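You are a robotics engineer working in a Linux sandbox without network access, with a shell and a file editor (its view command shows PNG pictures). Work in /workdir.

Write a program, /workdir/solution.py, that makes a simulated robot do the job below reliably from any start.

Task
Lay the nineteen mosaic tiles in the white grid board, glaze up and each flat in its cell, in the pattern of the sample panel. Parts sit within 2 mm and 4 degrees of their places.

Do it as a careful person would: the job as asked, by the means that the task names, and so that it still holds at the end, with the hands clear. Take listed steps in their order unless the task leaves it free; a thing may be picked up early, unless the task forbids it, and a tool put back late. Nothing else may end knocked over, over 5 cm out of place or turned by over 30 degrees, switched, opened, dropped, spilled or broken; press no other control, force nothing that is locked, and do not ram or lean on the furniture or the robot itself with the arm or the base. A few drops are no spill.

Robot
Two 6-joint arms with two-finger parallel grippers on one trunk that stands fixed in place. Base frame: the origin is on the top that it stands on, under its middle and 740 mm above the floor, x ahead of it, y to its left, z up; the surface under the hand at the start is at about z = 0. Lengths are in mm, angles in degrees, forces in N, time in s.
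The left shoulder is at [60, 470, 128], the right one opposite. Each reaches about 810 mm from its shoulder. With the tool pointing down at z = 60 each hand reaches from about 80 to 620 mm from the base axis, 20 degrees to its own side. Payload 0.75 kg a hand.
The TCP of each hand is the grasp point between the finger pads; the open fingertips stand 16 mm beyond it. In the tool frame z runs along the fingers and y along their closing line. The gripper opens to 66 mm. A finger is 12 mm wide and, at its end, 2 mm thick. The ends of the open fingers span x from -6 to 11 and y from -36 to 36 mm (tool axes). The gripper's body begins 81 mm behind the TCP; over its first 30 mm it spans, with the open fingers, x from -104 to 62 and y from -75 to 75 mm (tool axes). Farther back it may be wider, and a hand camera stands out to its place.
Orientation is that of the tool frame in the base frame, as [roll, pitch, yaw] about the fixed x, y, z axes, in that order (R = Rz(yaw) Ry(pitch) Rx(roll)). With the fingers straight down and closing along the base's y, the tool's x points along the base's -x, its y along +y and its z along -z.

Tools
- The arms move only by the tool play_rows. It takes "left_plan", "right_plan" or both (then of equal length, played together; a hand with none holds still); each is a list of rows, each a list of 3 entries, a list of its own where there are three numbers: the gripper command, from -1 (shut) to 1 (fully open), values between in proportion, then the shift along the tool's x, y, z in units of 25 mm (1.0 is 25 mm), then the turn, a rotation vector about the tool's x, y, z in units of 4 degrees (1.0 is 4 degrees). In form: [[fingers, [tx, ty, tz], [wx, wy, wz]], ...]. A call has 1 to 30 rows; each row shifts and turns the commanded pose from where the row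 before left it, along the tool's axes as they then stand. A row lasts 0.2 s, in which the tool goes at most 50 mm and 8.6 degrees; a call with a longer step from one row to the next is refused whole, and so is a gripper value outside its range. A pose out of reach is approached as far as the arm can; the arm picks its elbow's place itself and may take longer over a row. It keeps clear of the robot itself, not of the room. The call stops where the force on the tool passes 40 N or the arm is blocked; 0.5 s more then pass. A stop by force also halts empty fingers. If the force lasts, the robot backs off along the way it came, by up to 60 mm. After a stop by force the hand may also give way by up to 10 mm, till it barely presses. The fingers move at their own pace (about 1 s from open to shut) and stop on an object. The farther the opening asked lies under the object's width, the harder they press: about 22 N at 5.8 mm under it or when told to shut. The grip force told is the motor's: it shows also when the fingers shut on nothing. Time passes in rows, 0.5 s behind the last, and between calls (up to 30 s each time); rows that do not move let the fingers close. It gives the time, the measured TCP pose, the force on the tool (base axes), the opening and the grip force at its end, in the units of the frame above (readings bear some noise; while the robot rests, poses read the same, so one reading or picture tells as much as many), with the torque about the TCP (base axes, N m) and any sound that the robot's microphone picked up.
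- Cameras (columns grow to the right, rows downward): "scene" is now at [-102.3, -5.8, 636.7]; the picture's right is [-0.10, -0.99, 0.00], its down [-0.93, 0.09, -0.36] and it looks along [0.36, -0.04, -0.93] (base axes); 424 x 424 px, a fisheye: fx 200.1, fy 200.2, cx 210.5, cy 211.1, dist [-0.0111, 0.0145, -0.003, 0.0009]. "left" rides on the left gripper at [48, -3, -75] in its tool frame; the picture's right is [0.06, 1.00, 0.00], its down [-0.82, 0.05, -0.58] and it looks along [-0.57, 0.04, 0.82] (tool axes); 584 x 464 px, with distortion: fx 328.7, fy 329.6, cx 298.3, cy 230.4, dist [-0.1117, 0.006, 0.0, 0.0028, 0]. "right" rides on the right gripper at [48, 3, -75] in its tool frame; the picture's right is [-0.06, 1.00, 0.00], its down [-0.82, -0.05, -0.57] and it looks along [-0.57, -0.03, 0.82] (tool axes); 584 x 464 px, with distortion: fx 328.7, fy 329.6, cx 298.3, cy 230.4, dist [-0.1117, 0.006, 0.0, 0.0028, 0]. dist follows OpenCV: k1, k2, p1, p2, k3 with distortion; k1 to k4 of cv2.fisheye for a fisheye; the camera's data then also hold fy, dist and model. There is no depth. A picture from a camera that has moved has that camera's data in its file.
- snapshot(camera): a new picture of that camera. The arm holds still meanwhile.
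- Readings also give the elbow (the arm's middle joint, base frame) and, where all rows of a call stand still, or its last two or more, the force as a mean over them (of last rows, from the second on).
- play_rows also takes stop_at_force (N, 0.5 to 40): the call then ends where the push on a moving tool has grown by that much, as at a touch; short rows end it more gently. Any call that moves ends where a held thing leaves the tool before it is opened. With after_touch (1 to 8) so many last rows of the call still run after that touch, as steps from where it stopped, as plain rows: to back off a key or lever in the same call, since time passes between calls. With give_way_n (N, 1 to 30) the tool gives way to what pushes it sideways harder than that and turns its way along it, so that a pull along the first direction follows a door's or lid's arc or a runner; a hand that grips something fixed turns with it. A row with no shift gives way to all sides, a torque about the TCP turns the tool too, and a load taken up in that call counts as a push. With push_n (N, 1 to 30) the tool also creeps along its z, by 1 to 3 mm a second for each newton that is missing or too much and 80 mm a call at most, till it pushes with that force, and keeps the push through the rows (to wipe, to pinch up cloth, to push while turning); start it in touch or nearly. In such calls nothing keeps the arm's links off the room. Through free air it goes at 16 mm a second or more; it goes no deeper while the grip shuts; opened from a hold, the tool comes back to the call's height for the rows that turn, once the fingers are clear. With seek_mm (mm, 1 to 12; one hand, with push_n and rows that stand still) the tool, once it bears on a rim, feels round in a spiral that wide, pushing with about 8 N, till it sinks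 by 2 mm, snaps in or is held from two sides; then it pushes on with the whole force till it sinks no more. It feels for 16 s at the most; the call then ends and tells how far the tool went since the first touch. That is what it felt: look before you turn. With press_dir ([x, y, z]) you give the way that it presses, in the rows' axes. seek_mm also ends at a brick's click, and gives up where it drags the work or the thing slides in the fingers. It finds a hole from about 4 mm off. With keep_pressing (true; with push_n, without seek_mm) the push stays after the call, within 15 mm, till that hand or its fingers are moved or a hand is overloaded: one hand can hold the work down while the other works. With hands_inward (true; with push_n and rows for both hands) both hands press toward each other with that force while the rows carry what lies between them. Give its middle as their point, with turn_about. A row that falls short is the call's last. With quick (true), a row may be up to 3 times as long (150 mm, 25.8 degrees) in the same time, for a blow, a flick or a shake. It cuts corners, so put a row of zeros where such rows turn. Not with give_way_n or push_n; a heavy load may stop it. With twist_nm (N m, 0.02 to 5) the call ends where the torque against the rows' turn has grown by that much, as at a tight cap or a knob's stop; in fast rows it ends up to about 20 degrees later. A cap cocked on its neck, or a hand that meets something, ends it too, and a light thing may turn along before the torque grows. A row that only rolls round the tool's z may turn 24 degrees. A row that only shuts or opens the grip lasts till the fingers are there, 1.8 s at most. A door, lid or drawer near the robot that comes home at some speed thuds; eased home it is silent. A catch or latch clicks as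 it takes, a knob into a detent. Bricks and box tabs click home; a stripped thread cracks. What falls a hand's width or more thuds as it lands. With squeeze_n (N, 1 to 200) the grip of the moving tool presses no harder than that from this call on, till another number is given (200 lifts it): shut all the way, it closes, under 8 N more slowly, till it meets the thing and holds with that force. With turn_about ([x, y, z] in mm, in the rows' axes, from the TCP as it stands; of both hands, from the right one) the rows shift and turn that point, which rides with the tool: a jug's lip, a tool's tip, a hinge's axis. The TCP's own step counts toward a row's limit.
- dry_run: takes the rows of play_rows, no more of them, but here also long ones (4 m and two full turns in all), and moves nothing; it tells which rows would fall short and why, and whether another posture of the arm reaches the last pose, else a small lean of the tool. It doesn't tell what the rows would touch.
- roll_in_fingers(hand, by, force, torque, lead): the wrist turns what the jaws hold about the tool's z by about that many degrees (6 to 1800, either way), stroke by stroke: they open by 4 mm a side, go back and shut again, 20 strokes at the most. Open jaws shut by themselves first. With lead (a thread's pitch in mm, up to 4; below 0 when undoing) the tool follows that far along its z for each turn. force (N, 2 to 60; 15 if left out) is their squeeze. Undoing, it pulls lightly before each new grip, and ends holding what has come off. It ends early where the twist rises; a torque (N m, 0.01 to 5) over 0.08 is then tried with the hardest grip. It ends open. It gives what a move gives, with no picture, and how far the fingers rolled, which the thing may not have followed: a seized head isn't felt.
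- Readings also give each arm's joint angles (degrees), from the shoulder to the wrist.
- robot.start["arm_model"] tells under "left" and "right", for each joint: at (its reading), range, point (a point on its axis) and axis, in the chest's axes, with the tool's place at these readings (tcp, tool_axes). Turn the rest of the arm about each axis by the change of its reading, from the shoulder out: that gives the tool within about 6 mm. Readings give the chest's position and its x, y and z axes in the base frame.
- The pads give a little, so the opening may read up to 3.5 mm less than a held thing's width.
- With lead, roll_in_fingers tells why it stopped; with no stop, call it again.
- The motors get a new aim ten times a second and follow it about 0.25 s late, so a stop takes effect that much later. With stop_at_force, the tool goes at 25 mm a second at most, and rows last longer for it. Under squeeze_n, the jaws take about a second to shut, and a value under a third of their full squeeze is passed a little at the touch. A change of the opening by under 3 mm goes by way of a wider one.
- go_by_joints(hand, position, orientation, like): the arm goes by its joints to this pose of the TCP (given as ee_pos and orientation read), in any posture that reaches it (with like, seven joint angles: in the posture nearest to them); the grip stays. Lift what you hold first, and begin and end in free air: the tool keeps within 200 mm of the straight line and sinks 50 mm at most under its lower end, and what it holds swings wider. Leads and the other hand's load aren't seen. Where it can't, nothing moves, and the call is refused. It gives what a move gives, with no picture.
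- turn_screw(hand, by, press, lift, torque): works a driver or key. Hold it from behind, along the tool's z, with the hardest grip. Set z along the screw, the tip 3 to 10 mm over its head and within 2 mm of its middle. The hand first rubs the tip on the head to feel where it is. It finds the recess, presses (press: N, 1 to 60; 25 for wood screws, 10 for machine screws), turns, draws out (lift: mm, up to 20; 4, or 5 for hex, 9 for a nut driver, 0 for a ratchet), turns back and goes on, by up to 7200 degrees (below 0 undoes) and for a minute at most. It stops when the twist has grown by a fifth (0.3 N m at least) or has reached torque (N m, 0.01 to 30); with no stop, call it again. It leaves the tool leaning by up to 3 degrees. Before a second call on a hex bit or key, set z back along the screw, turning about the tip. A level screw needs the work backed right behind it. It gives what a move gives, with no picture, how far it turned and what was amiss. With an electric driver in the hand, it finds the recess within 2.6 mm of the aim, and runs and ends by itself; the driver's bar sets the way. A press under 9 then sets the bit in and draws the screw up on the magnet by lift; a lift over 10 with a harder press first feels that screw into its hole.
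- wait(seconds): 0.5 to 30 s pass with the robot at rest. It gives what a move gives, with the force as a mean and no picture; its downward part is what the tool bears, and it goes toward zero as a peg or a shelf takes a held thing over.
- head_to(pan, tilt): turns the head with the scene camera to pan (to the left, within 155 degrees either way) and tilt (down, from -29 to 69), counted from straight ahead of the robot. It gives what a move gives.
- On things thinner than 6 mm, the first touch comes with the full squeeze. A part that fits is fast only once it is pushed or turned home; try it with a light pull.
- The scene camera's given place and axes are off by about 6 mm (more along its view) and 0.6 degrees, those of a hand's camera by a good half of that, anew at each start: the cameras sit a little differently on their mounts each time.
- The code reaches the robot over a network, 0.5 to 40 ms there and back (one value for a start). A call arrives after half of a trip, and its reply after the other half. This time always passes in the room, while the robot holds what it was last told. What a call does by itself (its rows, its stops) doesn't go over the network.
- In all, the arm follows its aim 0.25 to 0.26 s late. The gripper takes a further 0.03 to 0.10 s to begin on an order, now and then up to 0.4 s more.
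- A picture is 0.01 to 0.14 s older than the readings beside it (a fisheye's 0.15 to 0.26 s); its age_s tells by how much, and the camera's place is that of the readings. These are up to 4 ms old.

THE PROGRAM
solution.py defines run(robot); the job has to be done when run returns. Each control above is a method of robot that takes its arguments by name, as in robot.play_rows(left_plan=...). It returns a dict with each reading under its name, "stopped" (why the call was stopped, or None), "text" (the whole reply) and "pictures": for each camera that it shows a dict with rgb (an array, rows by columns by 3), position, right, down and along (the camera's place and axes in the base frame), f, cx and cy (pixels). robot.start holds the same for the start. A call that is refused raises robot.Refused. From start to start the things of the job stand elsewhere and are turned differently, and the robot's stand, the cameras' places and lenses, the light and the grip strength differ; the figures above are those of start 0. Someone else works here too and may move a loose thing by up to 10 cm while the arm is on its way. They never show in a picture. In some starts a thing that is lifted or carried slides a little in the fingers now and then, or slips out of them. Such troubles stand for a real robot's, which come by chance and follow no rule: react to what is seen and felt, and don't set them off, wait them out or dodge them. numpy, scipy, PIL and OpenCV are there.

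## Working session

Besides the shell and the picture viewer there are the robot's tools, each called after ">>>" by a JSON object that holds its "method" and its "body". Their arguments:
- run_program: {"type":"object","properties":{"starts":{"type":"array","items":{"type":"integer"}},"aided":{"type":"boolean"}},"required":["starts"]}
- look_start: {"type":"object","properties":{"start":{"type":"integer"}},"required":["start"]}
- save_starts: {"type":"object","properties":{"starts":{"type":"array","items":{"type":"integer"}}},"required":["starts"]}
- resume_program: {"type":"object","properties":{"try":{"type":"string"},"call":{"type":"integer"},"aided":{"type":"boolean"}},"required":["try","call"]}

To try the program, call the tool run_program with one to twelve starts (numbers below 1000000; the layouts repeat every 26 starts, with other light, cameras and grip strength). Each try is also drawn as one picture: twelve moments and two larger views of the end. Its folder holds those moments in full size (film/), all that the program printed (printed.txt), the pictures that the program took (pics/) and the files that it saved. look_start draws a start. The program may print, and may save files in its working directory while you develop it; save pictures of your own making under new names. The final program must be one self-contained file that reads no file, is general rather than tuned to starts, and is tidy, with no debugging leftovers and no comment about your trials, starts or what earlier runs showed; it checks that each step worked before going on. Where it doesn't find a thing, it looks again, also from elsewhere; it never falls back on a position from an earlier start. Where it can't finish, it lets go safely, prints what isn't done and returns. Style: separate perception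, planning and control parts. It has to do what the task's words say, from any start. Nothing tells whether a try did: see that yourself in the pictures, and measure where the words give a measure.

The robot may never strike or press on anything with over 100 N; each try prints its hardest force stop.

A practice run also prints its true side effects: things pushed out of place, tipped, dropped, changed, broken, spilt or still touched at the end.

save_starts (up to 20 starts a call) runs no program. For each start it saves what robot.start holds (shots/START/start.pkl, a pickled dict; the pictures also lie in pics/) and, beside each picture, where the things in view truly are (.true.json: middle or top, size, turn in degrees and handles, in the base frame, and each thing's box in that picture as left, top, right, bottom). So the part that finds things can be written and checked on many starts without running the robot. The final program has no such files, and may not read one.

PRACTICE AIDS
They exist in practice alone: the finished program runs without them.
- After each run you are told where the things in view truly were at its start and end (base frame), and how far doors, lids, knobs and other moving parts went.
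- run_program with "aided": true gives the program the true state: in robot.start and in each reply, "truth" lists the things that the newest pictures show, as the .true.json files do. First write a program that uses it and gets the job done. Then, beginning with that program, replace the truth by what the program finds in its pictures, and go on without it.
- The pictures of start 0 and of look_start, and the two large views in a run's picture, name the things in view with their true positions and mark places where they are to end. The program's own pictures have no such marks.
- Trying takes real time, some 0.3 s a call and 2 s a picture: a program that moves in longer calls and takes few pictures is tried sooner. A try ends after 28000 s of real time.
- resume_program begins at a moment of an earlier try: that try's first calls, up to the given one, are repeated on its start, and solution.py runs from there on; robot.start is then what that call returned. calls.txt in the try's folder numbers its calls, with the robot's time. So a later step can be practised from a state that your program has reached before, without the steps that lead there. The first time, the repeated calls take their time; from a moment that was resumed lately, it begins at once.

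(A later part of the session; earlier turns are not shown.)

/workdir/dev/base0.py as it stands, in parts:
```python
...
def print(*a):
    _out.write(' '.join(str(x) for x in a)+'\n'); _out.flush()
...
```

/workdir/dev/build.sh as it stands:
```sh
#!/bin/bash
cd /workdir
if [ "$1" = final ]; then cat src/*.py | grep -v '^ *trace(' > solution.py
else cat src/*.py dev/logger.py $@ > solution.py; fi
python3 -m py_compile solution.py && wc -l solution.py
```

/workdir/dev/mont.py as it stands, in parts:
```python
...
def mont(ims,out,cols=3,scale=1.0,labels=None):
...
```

```bash
cd /workdir && f(){ awk -F'[][]' -v a=$2 -v b=$3 '$2>=a && $2<=b' runs/024_start$1/out.txt | grep -vE "settled|board|held|lay |opening|merit" | cut -c1-150; echo ------; }; f 24 200 330 | head -120
```

```text
[205] RELEASE [-0.2  0.2  1.  -0.1 -0.4  0.1]
[208] SETBACK injected
[210]   tile blue [ 472.3 -333.5   15.3] 1 d 508 err [  2.3 -11.4  -9.9] true tilt 0
[210]   tile blue [ 568.  -132.4   16.1] 1 d 417 err [ 4.9 -4.3 -9.1] true tilt 0
[210]   tile blue [ 449.5 -173.7   17.3] 1 d 375 err [ 1.5 -4.6 -8. ] true tilt 0
[210]   tile white [ 547.3 -223.3   22.9] 0 d 456 err [-4.7  2.7 -2.3] true tilt 0
[212]   tile blue [ 472.4 -333.1   15.3] 1 d 508 err [  2.4 -11.   -9.9] true tilt 0
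[212]   tile blue [ 568.  -132.1   16.1] 1 d 419 err [ 5.  -4.  -9.2] true tilt 0
[212]   tile blue [ 449.4 -173.1   17.4] 1 d 375 err [ 1.4 -4.1 -7.8] true tilt 0
[212]   tile blue [ 315.3 -123.1   20.4] 1 d 298 err [ 2.2 97.  -4.8] true tilt 0
[212]   tile white [ 548.8 -224.9   21.4] 0 d 460 err [-3.2  1.1 -3.8] true tilt 0
[222] IN CELL 0 [-0.1 -0.2 -0. ]
[226]   tile white [344.8  -8.4  27.4] 0 d 175 err [-0.2  2.6  1.2] true tilt 0
[242] MOVE 4 left white [344.8  -8.4  27.4] tilt 0 grip 0 0.0 0 cell 14 cost 0.7
[244]   tile white [345.8 -10.2  26.9] 0 d 162 err [0.8 0.8 0.7] true tilt 0
[244]   aim 0.0 0.0 0 0 4
[246] SETBACK a tile can't be made out from close by
[247] MOVE 4 left white [345.8 -10.2  26.9] tilt 0 grip 0 0.0 0 cell 14 cost 2.7
[250]   tile white [343.  -12.4  27. ] 0 d 159 err [-2.  -1.4  0.7] true tilt 0
[250]   aim 0.1 0.1 0 0 2
[252]   near [-3.   0.5  0.4] 0.5 [343.  -11.7  26.8]
[258]   down [-0.1 -0.4  8.2]
[258] SETBACK the fingers don't get down beside a tile
[260] MOVE 4 left white [343.  -11.7  26.8] tilt 0 grip 0 0.0 0 cell 14 cost 5.0
[262]   tile white [342.6  -8.9  27.1] 0 d 158 err [-2.4  2.1  0.9] true tilt 0
[262]   aim 0.3 0.2 0 0 0
[264]   near [-2.1  2.5  0. ] 0.9 [343.7  -9.7  26.6]
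[270]   down [-0.2 -1.   7.1]
[270] SETBACK the fingers don't get down beside a tile
[272] MOVE 4 left white [343.7  -9.7  26.6] tilt 1 grip 0 0.0 0 cell 14 cost 10.7
[274]   tile white [346.2 -10.1  27.5] 1 d 166 err [1.1 0.9 1.3] true tilt 0
[274]   aim 4.1 4.0 0 0 4
[276] SETBACK a tile can't be made out from close by
[279]   tile blue [ 564.8 -131.2   16.3] 1 d 495 err [ 1.7 -3.1 -9. ] true tilt 0
[279]   tile blue [ 449.2 -174.6   15.1] 1 d 466 err [  1.2  -5.5 -10.1] true tilt 0
[281]   tile white [282.7 429.7  24.7] 0 d 355 err [-2.3  2.7 -0.5] true tilt 0
[281]   tile white [186.4 376.   15.6] 0 d 341 err [-1.7  1.   5.3] true tilt 0
[283]   tile white [555.3 482.3  11. ] 0 d 342 err [-3.7 -2.6  0.7] true tilt 0
[285]   standing [123.8 526.7  31.6] 0.33 0.33
[285]   tile white [186.9 375.8  17.4] 0 d 368 err [-1.1  0.9  7.2] true tilt 0
[285]   tile white [282.9 424.7  24.9] 0 d 348 err [-2.1 -2.3 -0.4] true tilt 0
[287]   tile blue [ 318.4 -127.    14.1] 1 d 511 err [  5.4  93.1 -11.2] true tilt 0
[287]   tile white [283.8 431.6  24.6] 0 d 393 err [-1.2  4.6 -0.7] true tilt 0
[287]   tile white [408.4 325.5  23.1] 1 d 411 err [-0.7  3.5 -2.2] true tilt 0
[291]   tile blue [ 573.  -127.1   17.2] 0 d 494 err [10.   1.  -8.1] true tilt 0
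[291]   tile blue [ 455.7 -167.6   15.5] 0 d 411 err [ 7.8  1.5 -9.7] true tilt 0
[291]   tile blue [ 319.6 -119.7   19.6] 1 d 362 err [  6.6 100.2  -5.7] true tilt 0
[291]   tile orange [ 314.8 -220.8   20.9] 1 d 338 err [ 1.8 -0.8 -4.4] true tilt 0
[291]   tile green [ 248.7 -311.9    5.7] 24 d 348 err [  1.7  -2.4 -13.1] true tilt 18
[291]   tile green [ 276.1 -411.     4.2] 1 d 385 err [  27.1 -101.   -15. ] true tilt 18
[293]   tile white [ 552.7 -227.9   22.2] 0 d 345 err [ 0.7 -1.9 -3. ] true tilt 0
[293]   tile green [ 577.  -324.3   18.7] 0 d 344 err [ 3.  -1.3 -6.5] true tilt 0
[293]   tile blue [ 449.4 -165.6   15.7] 0 d 345 err [ 1.4  3.4 -9.5] true tilt 0
[293]   tile blue [ 470.4 -323.4   21.2] 0 d 302 err [ 0.4 -1.4 -4. ] true tilt 0
[295]   tile green [ 584.8 -321.2   11.8] 0 d 476 err [ 10.8   1.8 -13.5] true tilt 0
[295]   tile blue [ 473.5 -322.5   17.5] 0 d 407 err [ 3.5 -0.5 -7.7] true tilt 0
[295]   tile green [ 274.4 -410.3    6.6] 0 d 342 err [  25.4 -100.3  -12.7] true tilt 18
[295]   tile green [ 247.  -311.4   14.8] 19 d 362 err [-0.3 -1.4 -4.2] true tilt 18
[297]   tile blue [ 570.3 -123.3   13.9] 0 d 466 err [  7.3   4.7 -11.4] true tilt 0
[297]   tile green [ 580.4 -324.2   15.2] 0 d 405 err [  6.4  -1.2 -10.1] true tilt 0
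[297]   tile blue [ 472.3 -323.1   18.1] 0 d 348 err [ 2.3 -1.1 -7.1] true tilt 0
[297]   tile blue [ 317.1 -117.    16.2] 0 d 405 err [  4.1 103.   -9. ] true tilt 0
[297]   tile orange [ 312.8 -219.2   18.5] 0 d 350 err [-0.2  0.8 -6.8] true tilt 0
[297]   tile white [ 553.6 -227.8   20.9] 0 d 407 err [ 1.6 -1.8 -4.3] true tilt 0
[299]   tile blue [ 469.8 -321.2   18. ] 0 d 329 err [-0.2  0.8 -7.2] true tilt 0
[299]   tile white [ 551.3 -229.3   23.6] 0 d 385 err [-0.7 -3.3 -1.6] true tilt 0
[303]   tile blue [ 568.8 -125.9   14.5] 0 d 386 err [  5.9   2.1 -10.8] true tilt 0
[303]   tile white [ 550.6 -228.3   26.1] 0 d 345 err [-1.4 -2.3  0.9] true tilt 0
[303]   tile blue [ 449.3 -168.3   19. ] 0 d 333 err [ 1.3  0.7 -6.3] true tilt 0
[303]   tile blue [ 471.  -324.6   17.8] 0 d 331 err [ 1.  -2.5 -7.4] true tilt 0
[303]   tile blue [ 315.8 -118.9   17.6] 0 d 358 err [  2.8 101.1  -7.6] true tilt 0
[305]   tile blue [ 574.3 -122.9   13.2] 0 d 477 err [ 11.4   5.1 -12. ] true tilt 0
[305]   tile white [ 551.1 -228.6   26.3] 0 d 419 err [-0.9 -2.7  1.1] true tilt 0
[305]   tile green [ 584.6 -325.1   14.1] 1 d 439 err [ 10.6  -2.1 -11.2] true tilt 0
[305]   tile blue [ 452.2 -167.1   18.3] 0 d 391 err [ 4.2  1.8 -6.9] true tilt 0
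[305]   tile blue [ 475.7 -323.7   16.1] 1 d 372 err [ 5.7 -1.7 -9.2] true tilt 0
[305]   tile orange [ 314.1 -220.2   20.7] 0 d 332 err [ 1.1 -0.2 -4.5] true tilt 0
[305]   tile green [ 247.6 -310.5   10.6] 16 d 327 err [-0.1 -1.1 -8.4] true tilt 18
[307]   tile green [ 248.5 -310.7   13. ] 20 d 335 err [ 1.2 -0.7 -5.9] true tilt 18
[307]   tile green [ 276.  -409.7    5.8] 0 d 299 err [ 27.  -99.7 -13.4] true tilt 18
[313]   tile green [ 248.7 -310.2   16.3] 14 d 374 err [ 0.9 -0.2 -2.8] true tilt 18
[317]   tile blue [ 320.9 -125.6   13.4] 1 d 524 err [  7.9  94.5 -11.9] true tilt 0
[319]   standing [134.9 502.6  43.3] 0.41 0.78
[319]   tile white [184.  378.8  15.3] 0 d 340 err [-4.   3.8  5.1] true tilt 0
[321]   tile green [655.  343.6   5.5] 1 d 393 err [  95.9 -141.4   -4.7] true tilt 0
[321]   tile white [406.1 321.2  22.7] 10 d 321 err [-2.9 -1.7 -2.4] true tilt 0
[323]   tile green [654.7 341.    8.6] 1 d 435 err [  95.7 -144.1   -1.6] true tilt 0
[323]   tile white [555.1 483.   13.9] 1 d 329 err [-3.9 -1.9  3.7] true tilt 0
[325]   tile blue [ 564.5 -136.8   14. ] 1 d 476 err [  1.5  -8.7 -11.3] true tilt 0
[325]   tile blue [ 311.9 -126.6   19.5] 1 d 427 err [-1.1 93.4 -5.8] true tilt 0
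[329]   tile blue [ 564.4 -128.    20.3] 0 d 255 err [ 1.4 -0.  -5. ] true tilt 0
[329]   searched 15 {'white': 1}
------
```

```bash
cd /workdir && python3 -c "
import cv2,glob
im=cv2.imread('runs/024_start24/film.png'); print(im.shape)
print(cv2.imread(glob.glob('runs/024_start24/film/11*')[0]).shape)
"; cat dev/mont.py; ls runs/024_start24/pics | tail -3
```

```text
(1000, 1280, 3)
(400, 640, 3)
import cv2,numpy as np,sys,os
def mont(ims,out,cols=3,scale=1.0,labels=None):
    L=[]
    for i,im in enumerate(ims):
        lab=labels[i] if labels else None
        if isinstance(im,str): lab=lab or os.path.basename(im); im=cv2.imread(im)
        im=cv2.resize(im,None,fx=scale,fy=scale,interpolation=cv2.INTER_AREA if scale<1 else cv2.INTER_CUBIC) if scale!=1 else im.copy()
        if lab: cv2.putText(im,str(lab),(4,im.shape[0]-6),0,0.45,(0,255,255),1)
        L.append(im)
    h=max(i.shape[0] for i in L); w=max(i.shape[1] for i in L)
    cols=min(cols,len(L)); rows=-(-len(L)//cols); M=np.zeros((rows*h,cols*w,3),np.uint8)
    for k,im in enumerate(L): M[k//cols*h:k//cols*h+im.shape[0],k%cols*w:k%cols*w+im.shape[1]]=im
    cv2.imwrite(out,M)
if __name__=='__main__':
    mont(sys.argv[4:],sys.argv[1],int(sys.argv[2]),float(sys.argv[3]))
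994_left.png
997_left.json
997_left.png
```

View /workdir/runs/024_start24/film.png

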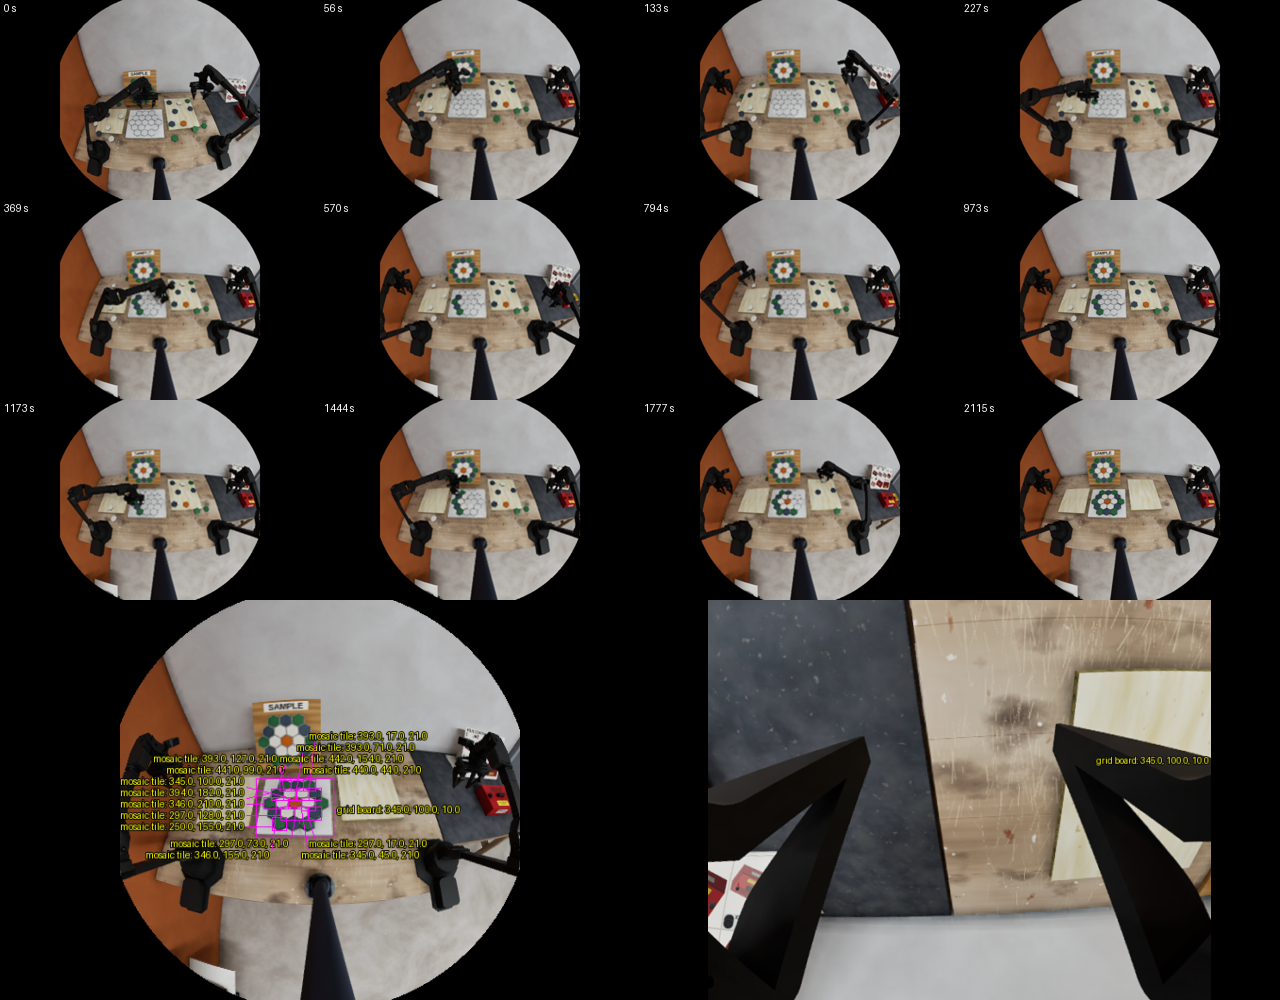

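```bash
cd /workdir && cat > dev/ends.py <<'EOF'
import cv2,glob,sys,numpy as np,re
sys.path.insert(0,'dev'); from mont import mont
ds=sorted(sum((glob.glob(f'runs/{r}_start*') for r in sys.argv[1:]),[]),key=lambda d:(d[:8],int(d.split('start')[1])))
ims=[]
for d in ds:
    im=cv2.imread(sorted(glob.glob(d+'/film/*.png'))[-1]); ims.append(im[70:270,215:385])
mont(ims,'v/a.png',min(len(ims),6 if len(ims)>8 else 4),1.6 if len(ims)>8 else 2.0,[d[5:] for d in ds])
EOF
rm -f v/a.png; python3 dev/ends.py 023 024
```

```text
(no output)
```

View /workdir/v/a.png

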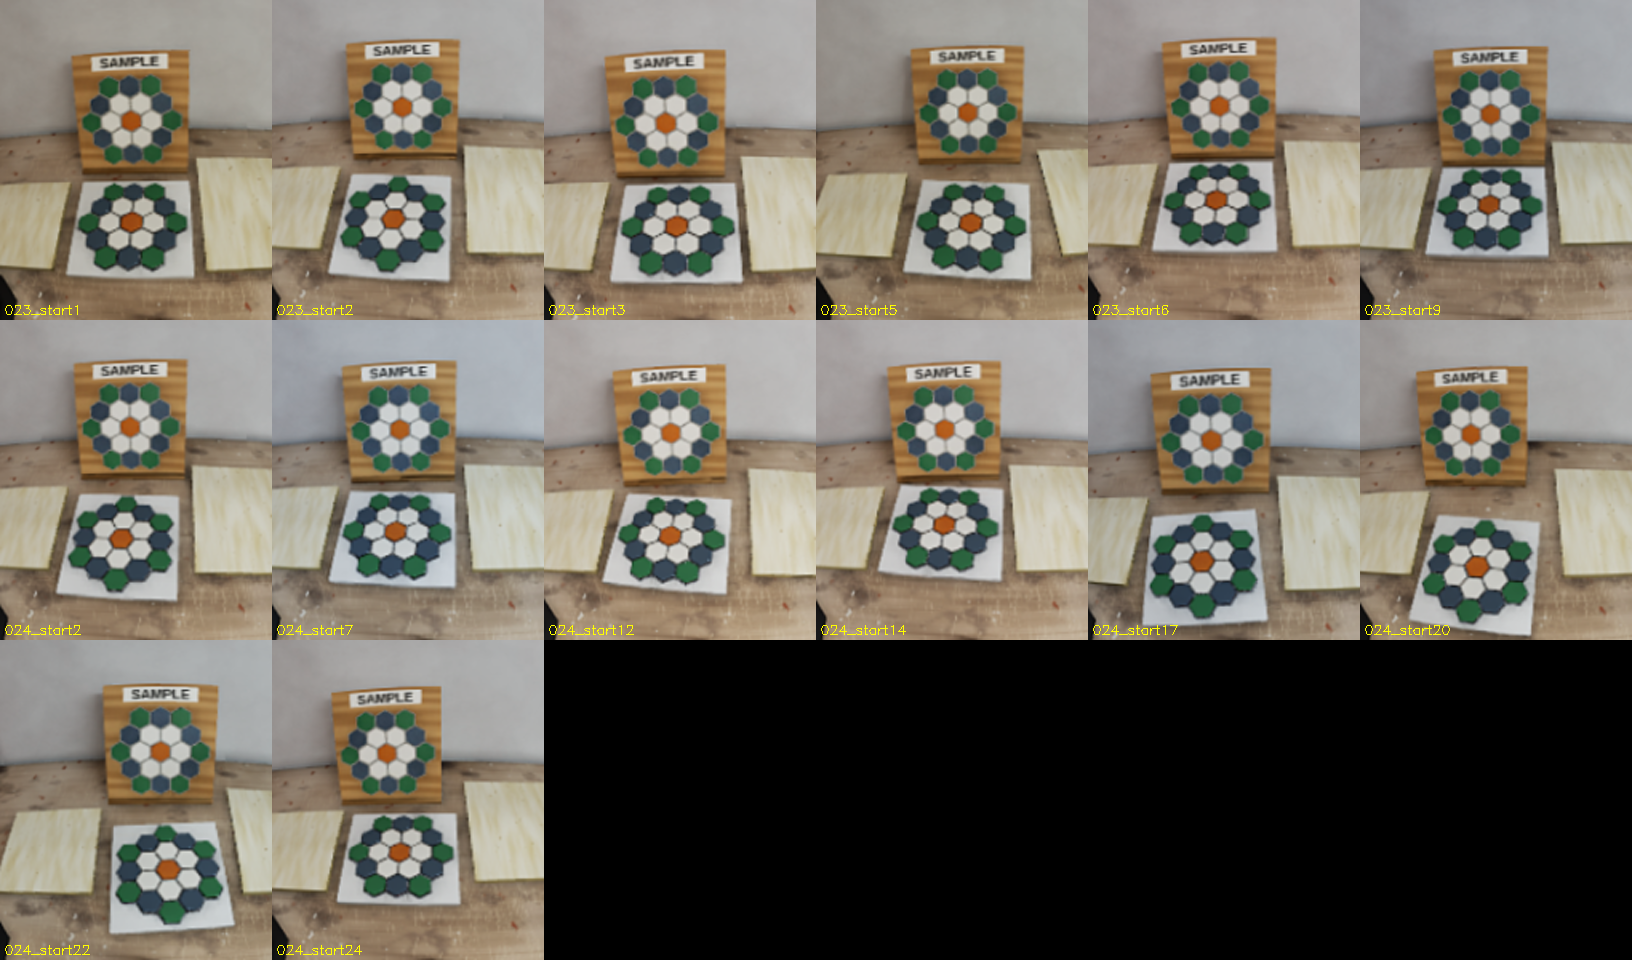

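```bash
cd /workdir && dev/build.sh
```

```text
2196 solution.py
```

>>> {"method": "run_program", "body": {"starts": [64,65,66,67,68,69,70,71,72,73,74,75]}}

```text
start 64: the program ran to its end; ended at 1194 s after 733 calls; force stops 0; side effects: none; picture: runs/025_start64/film.png
truly, at the start (base frame, mm): grid board middle [333.0, 99.0, 10.0], turned -95.0 degrees; mosaic tile middle [405.0, -411.0, 5.0], turned 88.0 degrees; mosaic tile middle [483.0, 475.0, 20.0], turned -169.0 degrees; mosaic tile middle [395.0, 332.0, 20.0], turned 162.0 degrees; mosaic tile middle [258.0, -304.0, 20.0], turned 93.0 degrees; mosaic tile middle [304.0, 600.0, 5.0], turned 121.0 degrees; mosaic tile middle [395.0, 502.0, 20.0], turned 47.0 degrees; mosaic tile middle [601.0, -182.0, 14.0], turned 167.0 degrees; mosaic tile middle [330.0, -391.0, 16.0], turned -176.0 degrees; mosaic tile middle [192.0, 317.0, 5.0], turned -1.0 degrees; mosaic tile middle [481.0, -152.0, 20.0], turned -39.0 degrees; mosaic tile middle [524.0, 564.0, 13.0], turned -26.0 degrees; mosaic tile middle [243.0, -388.0, 15.0], turned -101.0 degrees; mosaic tile middle [438.0, -337.0, 20.0], turned -99.0 degrees; mosaic tile middle [384.0, -161.0, 20.0], turned -55.0 degrees; mosaic tile middle [406.0, 592.0, 5.0], turned 40.0 degrees
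truly, at the end (base frame, mm): grid board middle [333.0, 99.0, 10.0], turned -95.0 degrees; mosaic tile middle [423.0, 34.0, 21.0], turned 85.0 degrees; mosaic tile middle [293.0, 186.0, 21.0], turned 86.0 degrees; mosaic tile middle [243.0, 163.0, 21.0], turned -35.0 degrees; mosaic tile middle [278.0, 20.0, 21.0], turned 25.0 degrees; mosaic tile middle [339.0, 153.0, 21.0], turned 145.0 degrees; mosaic tile middle [384.0, 121.0, 21.0], turned 25.0 degrees; mosaic tile middle [373.0, 11.0, 21.0], turned -155.0 degrees; mosaic tile middle [434.0, 145.0, 21.0], turned -95.0 degrees; mosaic tile middle [378.0, 67.0, 21.0], turned 25.0 degrees; mosaic tile middle [334.0, 99.0, 21.0], turned 25.0 degrees; mosaic tile middle [283.0, 76.0, 21.0], turned 25.0 degrees; mosaic tile middle [323.0, -11.0, 21.0], turned -155.0 degrees; mosaic tile middle [429.0, 90.0, 21.0], turned -155.0 degrees; mosaic tile middle [328.0, 44.0, 21.0], turned 25.0 degrees; mosaic tile middle [289.0, 130.0, 21.0], turned 25.0 degrees
All 19 tiles lie flat in their cells.

start 65: the program ran to its end; ended at 1078 s after 715 calls; force stops 0; side effects: none; picture: runs/025_start65/film.png
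truly, at the start (base frame, mm): grid board middle [336.0, 93.0, 10.0], turned -92.0 degrees; mosaic tile middle [441.0, -389.0, 16.0], turned -53.0 degrees; mosaic tile middle [344.0, 427.0, 20.0], turned 75.0 degrees; mosaic tile middle [553.0, 329.0, 5.0], turned -153.0 degrees; mosaic tile middle [192.0, -296.0, 5.0], turned -53.0 degrees; mosaic tile middle [208.0, 348.0, 13.0], turned -96.0 degrees; mosaic tile middle [283.0, 331.0, 20.0], turned -93.0 degrees; mosaic tile middle [402.0, -123.0, 20.0], turned -38.0 degrees; mosaic tile middle [594.0, -250.0, 20.0], turned 134.0 degrees; mosaic tile middle [191.0, 506.0, 5.0], turned 150.0 degrees; mosaic tile middle [627.0, -168.0, 20.0], turned 91.0 degrees; mosaic tile middle [243.0, 594.0, 5.0], turned 9.0 degrees; mosaic tile middle [299.0, -115.0, 20.0], turned 93.0 degrees; mosaic tile middle [227.0, -391.0, 5.0], turned -92.0 degrees; mosaic tile middle [503.0, -248.0, 20.0], turned -99.0 degrees; mosaic tile middle [509.0, 561.0, 16.0], turned -112.0 degrees
truly, at the end (base frame, mm): grid board middle [336.0, 93.0, 10.0], turned -92.0 degrees; mosaic tile middle [430.0, 34.0, 21.0], turned 88.0 degrees; mosaic tile middle [388.0, 174.0, 21.0], turned -32.0 degrees; mosaic tile middle [243.0, 151.0, 21.0], turned 88.0 degrees; mosaic tile middle [432.0, 89.0, 21.0], turned -92.0 degrees; mosaic tile middle [385.0, 119.0, 21.0], turned -152.0 degrees; mosaic tile middle [289.0, 122.0, 21.0], turned -152.0 degrees; mosaic tile middle [240.0, 96.0, 21.0], turned -92.0 degrees; mosaic tile middle [332.0, -18.0, 21.0], turned -32.0 degrees; mosaic tile middle [334.0, 38.0, 21.0], turned -151.0 degrees; mosaic tile middle [337.0, 93.0, 21.0], turned 88.0 degrees; mosaic tile middle [339.0, 148.0, 21.0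], turned -32.0 degrees; mosaic tile middle [434.0, 144.0, 21.0], turned 89.0 degrees; mosaic tile middle [285.0, 12.0, 21.0], turned 27.0 degrees; mosaic tile middle [383.0, 64.0, 21.0], turned -152.0 degrees; mosaic tile middle [287.0, 67.0, 21.0], turned -92.0 degrees
All 19 tiles lie flat in their cells.

start 66: the program ran to its end; ended at 997 s after 618 calls; force stops 0; side effects: none; picture: runs/025_start66/film.png
truly, at the start (base frame, mm): grid board middle [359.0, 89.0, 10.0], turned -93.0 degrees; mosaic tile middle [228.0, -314.0, 17.0], turned -171.0 degrees; mosaic tile middle [515.0, 476.0, 16.0], turned 136.0 degrees; mosaic tile middle [503.0, -382.0, 14.0], turned -108.0 degrees; mosaic tile middle [228.0, 300.0, 18.0], turned 100.0 degrees; mosaic tile middle [292.0, -389.0, 5.0], turned -95.0 degrees; mosaic tile middle [433.0, -165.0, 20.0], turned -111.0 degrees; mosaic tile middle [199.0, 545.0, 5.0], turned -38.0 degrees; mosaic tile middle [534.0, -188.0, 20.0], turned 105.0 degrees; mosaic tile middle [325.0, -138.0, 20.0], turned 159.0 degrees; mosaic tile middle [517.0, -291.0, 20.0], turned 71.0 degrees; mosaic tile middle [637.0, -121.0, 5.0], turned -92.0 degrees; mosaic tile middle [409.0, -297.0, 20.0], turned -92.0 degrees; mosaic tile middle [476.0, 302.0, 20.0], turned -31.0 degrees; mosaic tile middle [406.0, -405.0, 5.0], turned -53.0 degrees; firing batt middle [413.0, -226.0, 8.0], turned -90.0 degrees
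truly, at the end (base frame, mm): grid board middle [359.0, 89.0, 10.0], turned -93.0 degrees; mosaic tile middle [352.0, -21.0, 21.0], turned -33.0 degrees; mosaic tile middle [411.0, 169.0, 21.0], turned 87.0 degrees; mosaic tile middle [365.0, 199.0, 21.0], turned -94.0 degrees; mosaic tile middle [454.0, 83.0, 21.0], turned 26.0 degrees; mosaic tile middle [362.0, 144.0, 21.0], turned 27.0 degrees; mosaic tile middle [310.0, 64.0, 21.0], turned 27.0 degrees; mosaic tile middle [402.0, 3.0, 21.0], turned -94.0 degrees; mosaic tile middle [260.0, 39.0, 21.0], turned -93.0 degrees; mosaic tile middle [405.0, 59.0, 21.0], turned -33.0 degrees; mosaic tile middle [359.0, 89.0, 21.0], turned 87.0 degrees; mosaic tile middle [312.0, 120.0, 21.0], turned 87.0 degrees; mosaic tile middle [457.0, 138.0, 21.0], turned 146.0 degrees; mosaic tile middle [263.0, 94.0, 21.0], turned -154.0 degrees; mosaic tile middle [355.0, 34.0, 21.0], turned -33.0 degrees; mosaic tile middle [408.0, 114.0, 21.0], turned 87.0 degrees
All 19 tiles lie flat in their cells.

start 67: the program ran to its end; ended at 956 s after 625 calls; force stops 0; side effects: none; picture: runs/025_start67/film.png
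truly, at the start (base frame, mm): grid board middle [357.0, 101.0, 10.0], turned -91.0 degrees; mosaic tile middle [245.0, -344.0, 20.0], turned 135.0 degrees; mosaic tile middle [457.0, 344.0, 20.0], turned 102.0 degrees; mosaic tile middle [558.0, 359.0, 5.0], turned -101.0 degrees; mosaic tile middle [394.0, -124.0, 20.0], turned -145.0 degrees; mosaic tile middle [481.0, 601.0, 5.0], turned 96.0 degrees; mosaic tile middle [186.0, 344.0, 5.0], turned -103.0 degrees; mosaic tile middle [187.0, -101.0, 5.0], turned -84.0 degrees; mosaic tile middle [460.0, -231.0, 20.0], turned 137.0 degrees; mosaic tile middle [483.0, 503.0, 20.0], turned 52.0 degrees; mosaic tile middle [509.0, -144.0, 20.0], turned -173.0 degrees; mosaic tile middle [221.0, 517.0, 15.0], turned -120.0 degrees; mosaic tile middle [334.0, -405.0, 5.0], turned 110.0 degrees; mosaic tile middle [509.0, -318.0, 20.0], turned -2.0 degrees; mosaic tile middle [565.0, -228.0, 20.0], turned 18.0 degrees; mosaic tile middle [337.0, 567.0, 15.0], turned -2.0 degrees
truly, at the end (base frame, mm): grid board middle [357.0, 101.0, 10.0], turned -91.0 degrees; mosaic tile middle [261.0, 46.0, 21.0], turned -31.0 degrees; mosaic tile middle [405.0, 184.0, 21.0], turned 149.0 degrees; mosaic tile middle [262.0, 157.0, 21.0], turned 30.0 degrees; mosaic tile middle [452.0, 100.0, 21.0], turned -150.0 degrees; mosaic tile middle [358.0, 157.0, 21.0], turned 89.0 degrees; mosaic tile middle [308.0, 75.0, 21.0], turned -91.0 degrees; mosaic tile middle [261.0, 102.0, 21.0], turned 89.0 degrees; mosaic tile middle [453.0, 155.0, 21.0], turned 89.0 degrees; mosaic tile middle [309.0, 130.0, 21.0], turned 29.0 degrees; mosaic tile middle [357.0, 102.0, 21.0], turned -91.0 degrees; mosaic tile middle [404.0, 74.0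, 21.0], turned 89.0 degrees; mosaic tile middle [452.0, 45.0, 21.0], turned -151.0 degrees; mosaic tile middle [404.0, 18.0, 21.0], turned -91.0 degrees; mosaic tile middle [356.0, 46.0, 21.0], turned -31.0 degrees; mosaic tile middle [405.0, 128.0, 21.0], turned 30.0 degrees
All 19 tiles lie flat in their cells.

start 68: the program ran to its end; ended at 1131 s after 730 calls; force stops 0; side effects: none; picture: runs/025_start68/film.png
truly, at the start (base frame, mm): grid board middle [308.0, 77.0, 10.0], turned -6.0 degrees; mosaic tile middle [196.0, -384.0, 16.0], turned 44.0 degrees; mosaic tile middle [484.0, 530.0, 20.0], turned -106.0 degrees; mosaic tile middle [567.0, 360.0, 5.0], turned 134.0 degrees; mosaic tile middle [225.0, -299.0, 20.0], turned -78.0 degrees; mosaic tile middle [302.0, 593.0, 5.0], turned -138.0 degrees; mosaic tile middle [191.0, 389.0, 5.0], turned 58.0 degrees; mosaic tile middle [407.0, -429.0, 5.0], turned 176.0 degrees; mosaic tile middle [409.0, -262.0, 20.0], turned 27.0 degrees; mosaic tile middle [458.0, 447.0, 20.0], turned 162.0 degrees; mosaic tile middle [382.0, -154.0, 20.0], turned 26.0 degrees; mosaic tile middle [283.0, 505.0, 20.0], turned -91.0 degrees; mosaic tile middle [188.0, -206.0, 20.0], turned 130.0 degrees; mosaic tile middle [396.0, -349.0, 20.0], turned -161.0 degrees; mosaic tile middle [502.0, -247.0, 20.0], turned 141.0 degrees; mosaic tile middle [448.0, 319.0, 20.0], turned -19.0 degrees
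truly, at the end (base frame, mm): grid board middle [308.0, 77.0, 10.0], turned -6.0 degrees; mosaic tile middle [353.0, -24.0, 21.0], turned -6.0 degrees; mosaic tile middle [318.0, 172.0, 21.0], turned -6.0 degrees; mosaic tile middle [374.0, 166.0, 21.0], turned -6.0 degrees; mosaic tile middle [221.0, 38.0, 21.0], turned -6.0 degrees; mosaic tile middle [286.0, 127.0, 21.0], turned -66.0 degrees; mosaic tile middle [276.0, 32.0, 21.0], turned 54.0 degrees; mosaic tile middle [298.0, -19.0, 21.0], turned -126.0 degrees; mosaic tile middle [418.0, 65.0, 21.0], turned -66.0 degrees; mosaic tile middle [254.0, 82.0, 21.0], turned 174.0 degrees; mosaic tile middle [308.0, 77.0, 21.0], turned -66.0 degrees; mosaic tile middle [341.0, 121.0, 21.0], turned -7.0 degrees; mosaic tile middle [198.0, 89.0, 21.0], turned -126.0 degrees; mosaic tile middle [386.0, 21.0, 21.0], turned 174.0 degrees; mosaic tile middle [330.0, 26.0, 21.0], turned 113.0 degrees; mosaic tile middle [364.0, 71.0, 21.0], turned -66.0 degrees
All 19 tiles lie flat in their cells.

start 69: the program ran to its end; ended at 982 s after 641 calls; force stops 0; side effects: none; picture: runs/025_start69/film.png
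truly, at the start (base frame, mm): grid board middle [257.0, 111.0, 10.0], turned 4.0 degrees; mosaic tile middle [193.0, -347.0, 20.0], turned -114.0 degrees; mosaic tile middle [225.0, 336.0, 20.0], turned -176.0 degrees; mosaic tile middle [319.0, -263.0, 20.0], turned -75.0 degrees; mosaic tile middle [290.0, 596.0, 5.0], turned -176.0 degrees; mosaic tile middle [139.0, 326.0, 5.0], turned -90.0 degrees; mosaic tile middle [350.0, -402.0, 5.0], turned 59.0 degrees; mosaic tile middle [531.0, -279.0, 20.0], turned 165.0 degrees; mosaic tile middle [303.0, 438.0, 20.0], turned -106.0 degrees; mosaic tile middle [519.0, -111.0, 20.0], turned -46.0 degrees; mosaic tile middle [209.0, 544.0, 20.0], turned 129.0 degrees; mosaic tile middle [213.0, -98.0, 20.0], turned 20.0 degrees; mosaic tile middle [410.0, -305.0, 20.0], turned -96.0 degrees; mosaic tile middle [418.0, -171.0, 20.0], turned -37.0 degrees; mosaic tile middle [193.0, -206.0, 20.0], turned -171.0 degrees; mosaic tile middle [218.0, 417.0, 20.0], turned -15.0 degrees
truly, at the end (base frame, mm): grid board middle [257.0, 111.0, 10.0], turned 4.0 degrees; mosaic tile middle [209.0, 11.0, 21.0], turned 4.0 degrees; mosaic tile middle [336.0, 165.0, 21.0], turned -176.0 degrees; mosaic tile middle [305.0, 211.0, 21.0], turned -176.0 degrees; mosaic tile middle [343.0, 70.0, 21.0], turned -176.0 degrees; mosaic tile middle [281.0, 160.0, 21.0], turned -116.0 degrees; mosaic tile middle [203.0, 106.0, 21.0], turned -116.0 degrees; mosaic tile middle [264.0, 15.0, 21.0], turned 5.0 degrees; mosaic tile middle [320.0, 20.0, 21.0], turned 125.0 degrees; mosaic tile middle [312.0, 115.0, 21.0], turned -115.0 degrees; mosaic tile middle [258.0, 110.0, 21.0], turned -116.0 degrees; mosaic tile middle [226.0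, 156.0, 21.0], turned 5.0 degrees; mosaic tile middle [367.0, 119.0, 21.0], turned -116.0 degrees; mosaic tile middle [178.0, 56.0, 21.0], turned 65.0 degrees; mosaic tile middle [234.0, 61.0, 21.0], turned 4.0 degrees; mosaic tile middle [289.0, 65.0, 21.0], turned 125.0 degrees
All 19 tiles lie flat in their cells.

start 70: the program ran to its end; ended at 1016 s after 652 calls; force stops 0; side effects: none; picture: runs/025_start70/film.png
truly, at the start (base frame, mm): grid board middle [363.0, 46.0, 10.0], turned -90.0 degrees; mosaic tile middle [354.0, -455.0, 5.0], turned 113.0 degrees; mosaic tile middle [457.0, 489.0, 20.0], turned 115.0 degrees; mosaic tile middle [236.0, 268.0, 20.0], turned 43.0 degrees; mosaic tile middle [371.0, -178.0, 20.0], turned -26.0 degrees; mosaic tile middle [274.0, 536.0, 5.0], turned 107.0 degrees; mosaic tile middle [361.0, 364.0, 20.0], turned -96.0 degrees; mosaic tile middle [193.0, -331.0, 5.0], turned -3.0 degrees; mosaic tile middle [242.0, -447.0, 5.0], turned -100.0 degrees; mosaic tile middle [184.0, 415.0, 5.0], turned 90.0 degrees; mosaic tile middle [452.0, -431.0, 14.0], turned -121.0 degrees; mosaic tile middle [479.0, 360.0, 20.0], turned 19.0 degrees; mosaic tile middle [193.0, -158.0, 5.0], turned -140.0 degrees; mosaic tile middle [544.0, -347.0, 20.0], turned -143.0 degrees; mosaic tile middle [267.0, -350.0, 20.0], turned 171.0 degrees; mosaic tile middle [565.0, 324.0, 5.0], turned 19.0 degrees
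truly, at the end (base frame, mm): grid board middle [363.0, 46.0, 10.0], turned -90.0 degrees; mosaic tile middle [267.0, -9.0, 21.0], turned -90.0 degrees; mosaic tile middle [411.0, 130.0, 21.0], turned 150.0 degrees; mosaic tile middle [459.0, 102.0, 21.0], turned 90.0 degrees; mosaic tile middle [459.0, 46.0, 21.0], turned -90.0 degrees; mosaic tile middle [363.0, 101.0, 21.0], turned 150.0 degrees; mosaic tile middle [410.0, 74.0, 21.0], turned 150.0 degrees; mosaic tile middle [316.0, -37.0, 21.0], turned -30.0 degrees; mosaic tile middle [363.0, -64.0, 21.0], turned -150.0 degrees; mosaic tile middle [363.0, -8.0, 21.0], turned 150.0 degrees; mosaic tile middle [363.0, 46.0, 21.0], turned 30.0 degrees; mosaic tile middle [410.0, 19.0, 21.0], turned 90.0 degrees; mosaic tile middle [267.0, 101.0, 21.0], turned -30.0 degrees; mosaic tile middle [411.0, -37.0, 21.0], turned -90.0 degrees; mosaic tile middle [315.0, 19.0, 21.0], turned -150.0 degrees; mosaic tile middle [315.0, 74.0, 21.0], turned 90.0 degrees
All 19 tiles lie flat in their cells.

start 71: the program ran to its end; ended at 1013 s after 623 calls; force stops 0; side effects: none; picture: runs/025_start71/film.png
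truly, at the start (base frame, mm): grid board middle [363.0, 46.0, 10.0], turned -90.0 degrees; mosaic tile middle [366.0, -270.0, 20.0], turned -104.0 degrees; mosaic tile middle [537.0, 501.0, 5.0], turned 2.0 degrees; mosaic tile middle [421.0, 346.0, 20.0], turned -44.0 degrees; mosaic tile middle [587.0, -334.0, 20.0], turned -94.0 degrees; mosaic tile middle [316.0, 316.0, 20.0], turned -64.0 degrees; mosaic tile middle [189.0, -261.0, 5.0], turned -153.0 degrees; mosaic tile middle [501.0, -445.0, 5.0], turned -50.0 degrees; mosaic tile middle [267.0, 547.0, 5.0], turned 66.0 degrees; mosaic tile middle [605.0, -236.0, 15.0], turned 106.0 degrees; mosaic tile middle [581.0, 321.0, 5.0], turned -149.0 degrees; mosaic tile middle [211.0, -156.0, 13.0], turned 96.0 degrees; mosaic tile middle [283.0, -461.0, 5.0], turned 17.0 degrees; mosaic tile middle [620.0, -153.0, 5.0], turned 177.0 degrees; mosaic tile middle [399.0, 449.0, 20.0], turned -12.0 degrees; mosaic tile middle [446.0, -165.0, 20.0], turned -83.0 degrees
truly, at the end (base frame, mm): grid board middle [363.0, 46.0, 10.0], turned -90.0 degrees; mosaic tile middle [268.0, -9.0, 21.0], turned -151.0 degrees; mosaic tile middle [315.0, 129.0, 21.0], turned 30.0 degrees; mosaic tile middle [363.0, 157.0, 21.0], turned 90.0 degrees; mosaic tile middle [459.0, 46.0, 21.0], turned 30.0 degrees; mosaic tile middle [315.0, 74.0, 21.0], turned -90.0 degrees; mosaic tile middle [315.0, 19.0, 21.0], turned -151.0 degrees; mosaic tile middle [316.0, -37.0, 21.0], turned -150.0 degrees; mosaic tile middle [363.0, -65.0, 21.0], turned 30.0 degrees; mosaic tile middle [363.0, 101.0, 21.0], turned 30.0 degrees; mosaic tile middle [363.0, 46.0, 21.0], turned 150.0 degrees; mosaic tile middle [410.0, 74.0, 21.0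], turned 90.0 degrees; mosaic tile middle [459.0, 102.0, 21.0], turned -150.0 degrees; mosaic tile middle [411.0, -37.0, 21.0], turned -30.0 degrees; mosaic tile middle [362.0, -9.0, 21.0], turned -150.0 degrees; mosaic tile middle [410.0, 19.0, 21.0], turned 90.0 degrees
All 19 tiles lie flat in their cells.

start 72: the program ran to its end; ended at 1096 s after 722 calls; force stops 0; side effects: none; picture: runs/025_start72/film.png
truly, at the start (base frame, mm): grid board middle [253.0, 114.0, 10.0], turned 175.0 degrees; mosaic tile middle [273.0, -286.0, 20.0], turned -94.0 degrees; mosaic tile middle [540.0, 384.0, 5.0], turned -89.0 degrees; mosaic tile middle [459.0, 379.0, 20.0], turned -17.0 degrees; mosaic tile middle [231.0, -130.0, 19.0], turned -102.0 degrees; mosaic tile middle [553.0, 525.0, 5.0], turned 6.0 degrees; mosaic tile middle [334.0, 337.0, 20.0], turned 121.0 degrees; mosaic tile middle [375.0, -285.0, 20.0], turned -8.0 degrees; mosaic tile middle [273.0, -400.0, 5.0], turned -178.0 degrees; mosaic tile middle [207.0, 561.0, 5.0], turned -96.0 degrees; mosaic tile middle [565.0, -218.0, 20.0], turned 175.0 degrees; mosaic tile middle [331.0, 604.0, 5.0], turned -170.0 degrees; mosaic tile middle [204.0, -211.0, 5.0], turned 179.0 degrees; mosaic tile middle [453.0, -345.0, 20.0], turned 177.0 degrees; mosaic tile middle [487.0, -247.0, 20.0], turned -67.0 degrees; mosaic tile middle [241.0, 474.0, 20.0], turned 121.0 degrees
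truly, at the end (base frame, mm): grid board middle [253.0, 114.0, 10.0], turned 175.0 degrees; mosaic tile middle [189.0, 24.0, 21.0], turned 55.0 degrees; mosaic tile middle [262.0, 210.0, 21.0], turned 174.0 degrees; mosaic tile middle [207.0, 215.0, 21.0], turned -6.0 degrees; mosaic tile middle [340.0, 155.0, 21.0], turned 175.0 degrees; mosaic tile middle [285.0, 160.0, 21.0], turned -66.0 degrees; mosaic tile middle [307.0, 109.0, 21.0], turned 54.0 degrees; mosaic tile middle [331.0, 59.0, 21.0], turned 174.0 degrees; mosaic tile middle [299.0, 14.0, 21.0], turned 175.0 degrees; mosaic tile middle [221.0, 70.0, 21.0], turned 175.0 degrees; mosaic tile middle [253.0, 114.0, 21.0], turned -127.0 degrees; mosaic tile middle [230.0, 165.0, 21.0], turned 175.0 degrees; mosaic tile middle [363.0, 104.0, 21.0], turned -65.0 degrees; mosaic tile middle [244.0, 19.0, 21.0], turned -66.0 degrees; mosaic tile middle [275.0, 65.0, 21.0], turned -5.0 degrees; mosaic tile middle [199.0, 120.0, 21.0], turned -5.0 degrees
All 19 tiles lie flat in their cells.

start 73: the program ran to its end; ended at 1019 s after 657 calls; force stops 0; side effects: none; picture: runs/025_start73/film.png
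truly, at the start (base frame, mm): grid board middle [322.0, 20.0, 10.0], turned -86.0 degrees; mosaic tile middle [296.0, -418.0, 20.0], turned -12.0 degrees; mosaic tile middle [309.0, 464.0, 20.0], turned 138.0 degrees; mosaic tile middle [482.0, 528.0, 5.0], turned 49.0 degrees; mosaic tile middle [366.0, -223.0, 20.0], turned 170.0 degrees; mosaic tile middle [186.0, 289.0, 5.0], turned 66.0 degrees; mosaic tile middle [569.0, 212.0, 5.0], turned -77.0 degrees; mosaic tile middle [269.0, -267.0, 5.0], turned 129.0 degrees; mosaic tile middle [538.0, -291.0, 20.0], turned 22.0 degrees; mosaic tile middle [429.0, 441.0, 20.0], turned -44.0 degrees; mosaic tile middle [436.0, -245.0, 20.0], turned 165.0 degrees; mosaic tile middle [461.0, 247.0, 20.0], turned -53.0 degrees; mosaic tile middle [434.0, -367.0, 20.0], turned -77.0 degrees; mosaic tile middle [575.0, -511.0, 20.0], turned -80.0 degrees; mosaic tile middle [436.0, -545.0, 5.0], turned 36.0 degrees; mosaic tile middle [216.0, 473.0, 5.0], turned 15.0 degrees
truly, at the end (base frame, mm): grid board middle [322.0, 20.0, 10.0], turned -86.0 degrees; mosaic tile middle [230.0, -40.0, 21.0], turned 94.0 degrees; mosaic tile middle [365.0, 106.0, 21.0], turned -26.0 degrees; mosaic tile middle [316.0, 131.0, 21.0], turned 154.0 degrees; mosaic tile middle [417.0, 26.0, 21.0], turned 154.0 degrees; mosaic tile middle [368.0, 51.0, 21.0], turned 34.0 degrees; mosaic tile middle [276.0, -10.0, 21.0], turned 154.0 degrees; mosaic tile middle [227.0, 14.0, 21.0], turned -146.0 degrees; mosaic tile middle [224.0, 69.0, 21.0], turned -147.0 degrees; mosaic tile middle [320.0, 75.0, 21.0], turned -147.0 degrees; mosaic tile middle [322.0, 21.0, 21.0], turned -27.0 degrees; mosaic tile middle [273.0, 45.0, 21.0],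 turned -146.0 degrees; mosaic tile middle [422.0, -30.0, 21.0], turned -146.0 degrees; mosaic tile middle [280.0, -66.0, 21.0], turned -146.0 degrees; mosaic tile middle [325.0, -35.0, 21.0], turned 34.0 degrees; mosaic tile middle [372.0, -4.0, 21.0], turned -146.0 degrees
All 19 tiles lie flat in their cells.

start 74: the program ran to its end; ended at 1071 s after 669 calls; force stops 0; side effects: none; picture: runs/025_start74/film.png
truly, at the start (base frame, mm): grid board middle [292.0, -10.0, 10.0], turned -176.0 degrees; mosaic tile middle [206.0, -404.0, 5.0], turned 53.0 degrees; mosaic tile middle [524.0, 223.0, 13.0], turned 13.0 degrees; mosaic tile middle [358.0, 502.0, 5.0], turned 179.0 degrees; mosaic tile middle [185.0, -302.0, 5.0], turned 106.0 degrees; mosaic tile middle [450.0, 429.0, 20.0], turned -69.0 degrees; mosaic tile middle [185.0, 371.0, 5.0], turned -142.0 degrees; mosaic tile middle [558.0, -367.0, 20.0], turned 71.0 degrees; mosaic tile middle [334.0, -413.0, 20.0], turned 67.0 degrees; mosaic tile middle [365.0, 300.0, 20.0], turned -70.0 degrees; mosaic tile middle [581.0, -218.0, 20.0], turned 172.0 degrees; mosaic tile middle [251.0, 196.0, 20.0], turned 79.0 degrees; mosaic tile middle [258.0, -222.0, 20.0], turned -75.0 degrees; mosaic tile middle [340.0, -513.0, 5.0], turned 81.0 degrees; mosaic tile middle [434.0, -339.0, 20.0], turned 133.0 degrees; mosaic tile middle [549.0, 398.0, 5.0], turned -79.0 degrees
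truly, at the end (base frame, mm): grid board middle [292.0, -10.0, 10.0], turned -176.0 degrees; mosaic tile middle [243.0, -109.0, 21.0], turned 4.0 degrees; mosaic tile middle [299.0, -105.0, 21.0], turned 64.0 degrees; mosaic tile middle [340.0, 89.0, 21.0], turned -115.0 degrees; mosaic tile middle [372.0, 44.0, 21.0], turned 4.0 degrees; mosaic tile middle [316.0, 39.0, 21.0], turned 124.0 degrees; mosaic tile middle [268.0, -59.0, 21.0], turned -56.0 degrees; mosaic tile middle [378.0, -52.0, 21.0], turned -55.0 degrees; mosaic tile middle [182.0, -19.0, 21.0], turned -176.0 degrees; mosaic tile middle [347.0, -6.0, 21.0], turned 4.0 degrees; mosaic tile middle [292.0, -10.0, 21.0], turned -56.0 degrees; mosaic tile middle [238.0, -14.0, 21.0], turned 4.0 degrees; mosaic tile middle [403.0, -2.0, 21.0], turned -116.0 degrees; mosaic tile middle [213.0, -64.0, 21.0], turned 64.0 degrees; mosaic tile middle [323.0, -56.0, 21.0], turned 124.0 degrees; mosaic tile middle [261.0, 35.0, 21.0], turned -116.0 degrees
All 19 tiles lie flat in their cells.

start 75: the program ran to its end; ended at 1204 s after 771 calls; force stops 0; side effects: none; picture: runs/025_start75/film.png
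truly, at the start (base frame, mm): grid board middle [317.0, 60.0, 10.0], turned -85.0 degrees; mosaic tile middle [289.0, -352.0, 20.0], turned -71.0 degrees; mosaic tile middle [570.0, 426.0, 20.0], turned -119.0 degrees; mosaic tile middle [491.0, -307.0, 20.0], turned 160.0 degrees; mosaic tile middle [187.0, 372.0, 5.0], turned -177.0 degrees; mosaic tile middle [368.0, 308.0, 20.0], turned 103.0 degrees; mosaic tile middle [385.0, -302.0, 20.0], turned -152.0 degrees; mosaic tile middle [192.0, -374.0, 5.0], turned -136.0 degrees; mosaic tile middle [623.0, -212.0, 5.0], turned -74.0 degrees; mosaic tile middle [378.0, -182.0, 20.0], turned -171.0 degrees; mosaic tile middle [455.0, -448.0, 5.0], turned -61.0 degrees; mosaic tile middle [358.0, -460.0, 5.0], turned -35.0 degrees; mosaic tile middle [200.0, -261.0, 5.0], turned 63.0 degrees; mosaic tile middle [463.0, 300.0, 20.0], turned -82.0 degrees; mosaic tile middle [578.0, -308.0, 20.0], turned -24.0 degrees; firing batt middle [413.0, -276.0, 8.0], turned -90.0 degrees
truly, at the end (base frame, mm): grid board middle [317.0, 60.0, 10.0], turned -86.0 degrees; mosaic tile middle [416.0, 13.0, 21.0], turned 95.0 degrees; mosaic tile middle [263.0, 139.0, 21.0], turned -146.0 degrees; mosaic tile middle [325.0, -50.0, 21.0], turned 94.0 degrees; mosaic tile middle [371.0, -19.0, 21.0], turned -86.0 degrees; mosaic tile middle [320.0, 5.0, 21.0], turned 94.0 degrees; mosaic tile middle [266.0, 84.0, 21.0], turned 94.0 degrees; mosaic tile middle [412.0, 67.0, 21.0], turned -25.0 degrees; mosaic tile middle [226.0, -3.0, 21.0], turned -27.0 degrees; mosaic tile middle [362.0, 91.0, 21.0], turned -26.0 degrees; mosaic tile middle [317.0, 60.0, 21.0], turned -25.0 degrees; mosaic tile middle [366.0, 36.0, 21.0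], turned 95.0 degrees; mosaic tile middle [408.0, 123.0, 21.0], turned -146.0 degrees; mosaic tile middle [276.0, -26.0, 21.0], turned -26.0 degrees; mosaic tile middle [271.0, 29.0, 21.0], turned 35.0 degrees; mosaic tile middle [313.0, 114.0, 21.0], turned 94.0 degrees
All 19 tiles lie flat in their cells.
```

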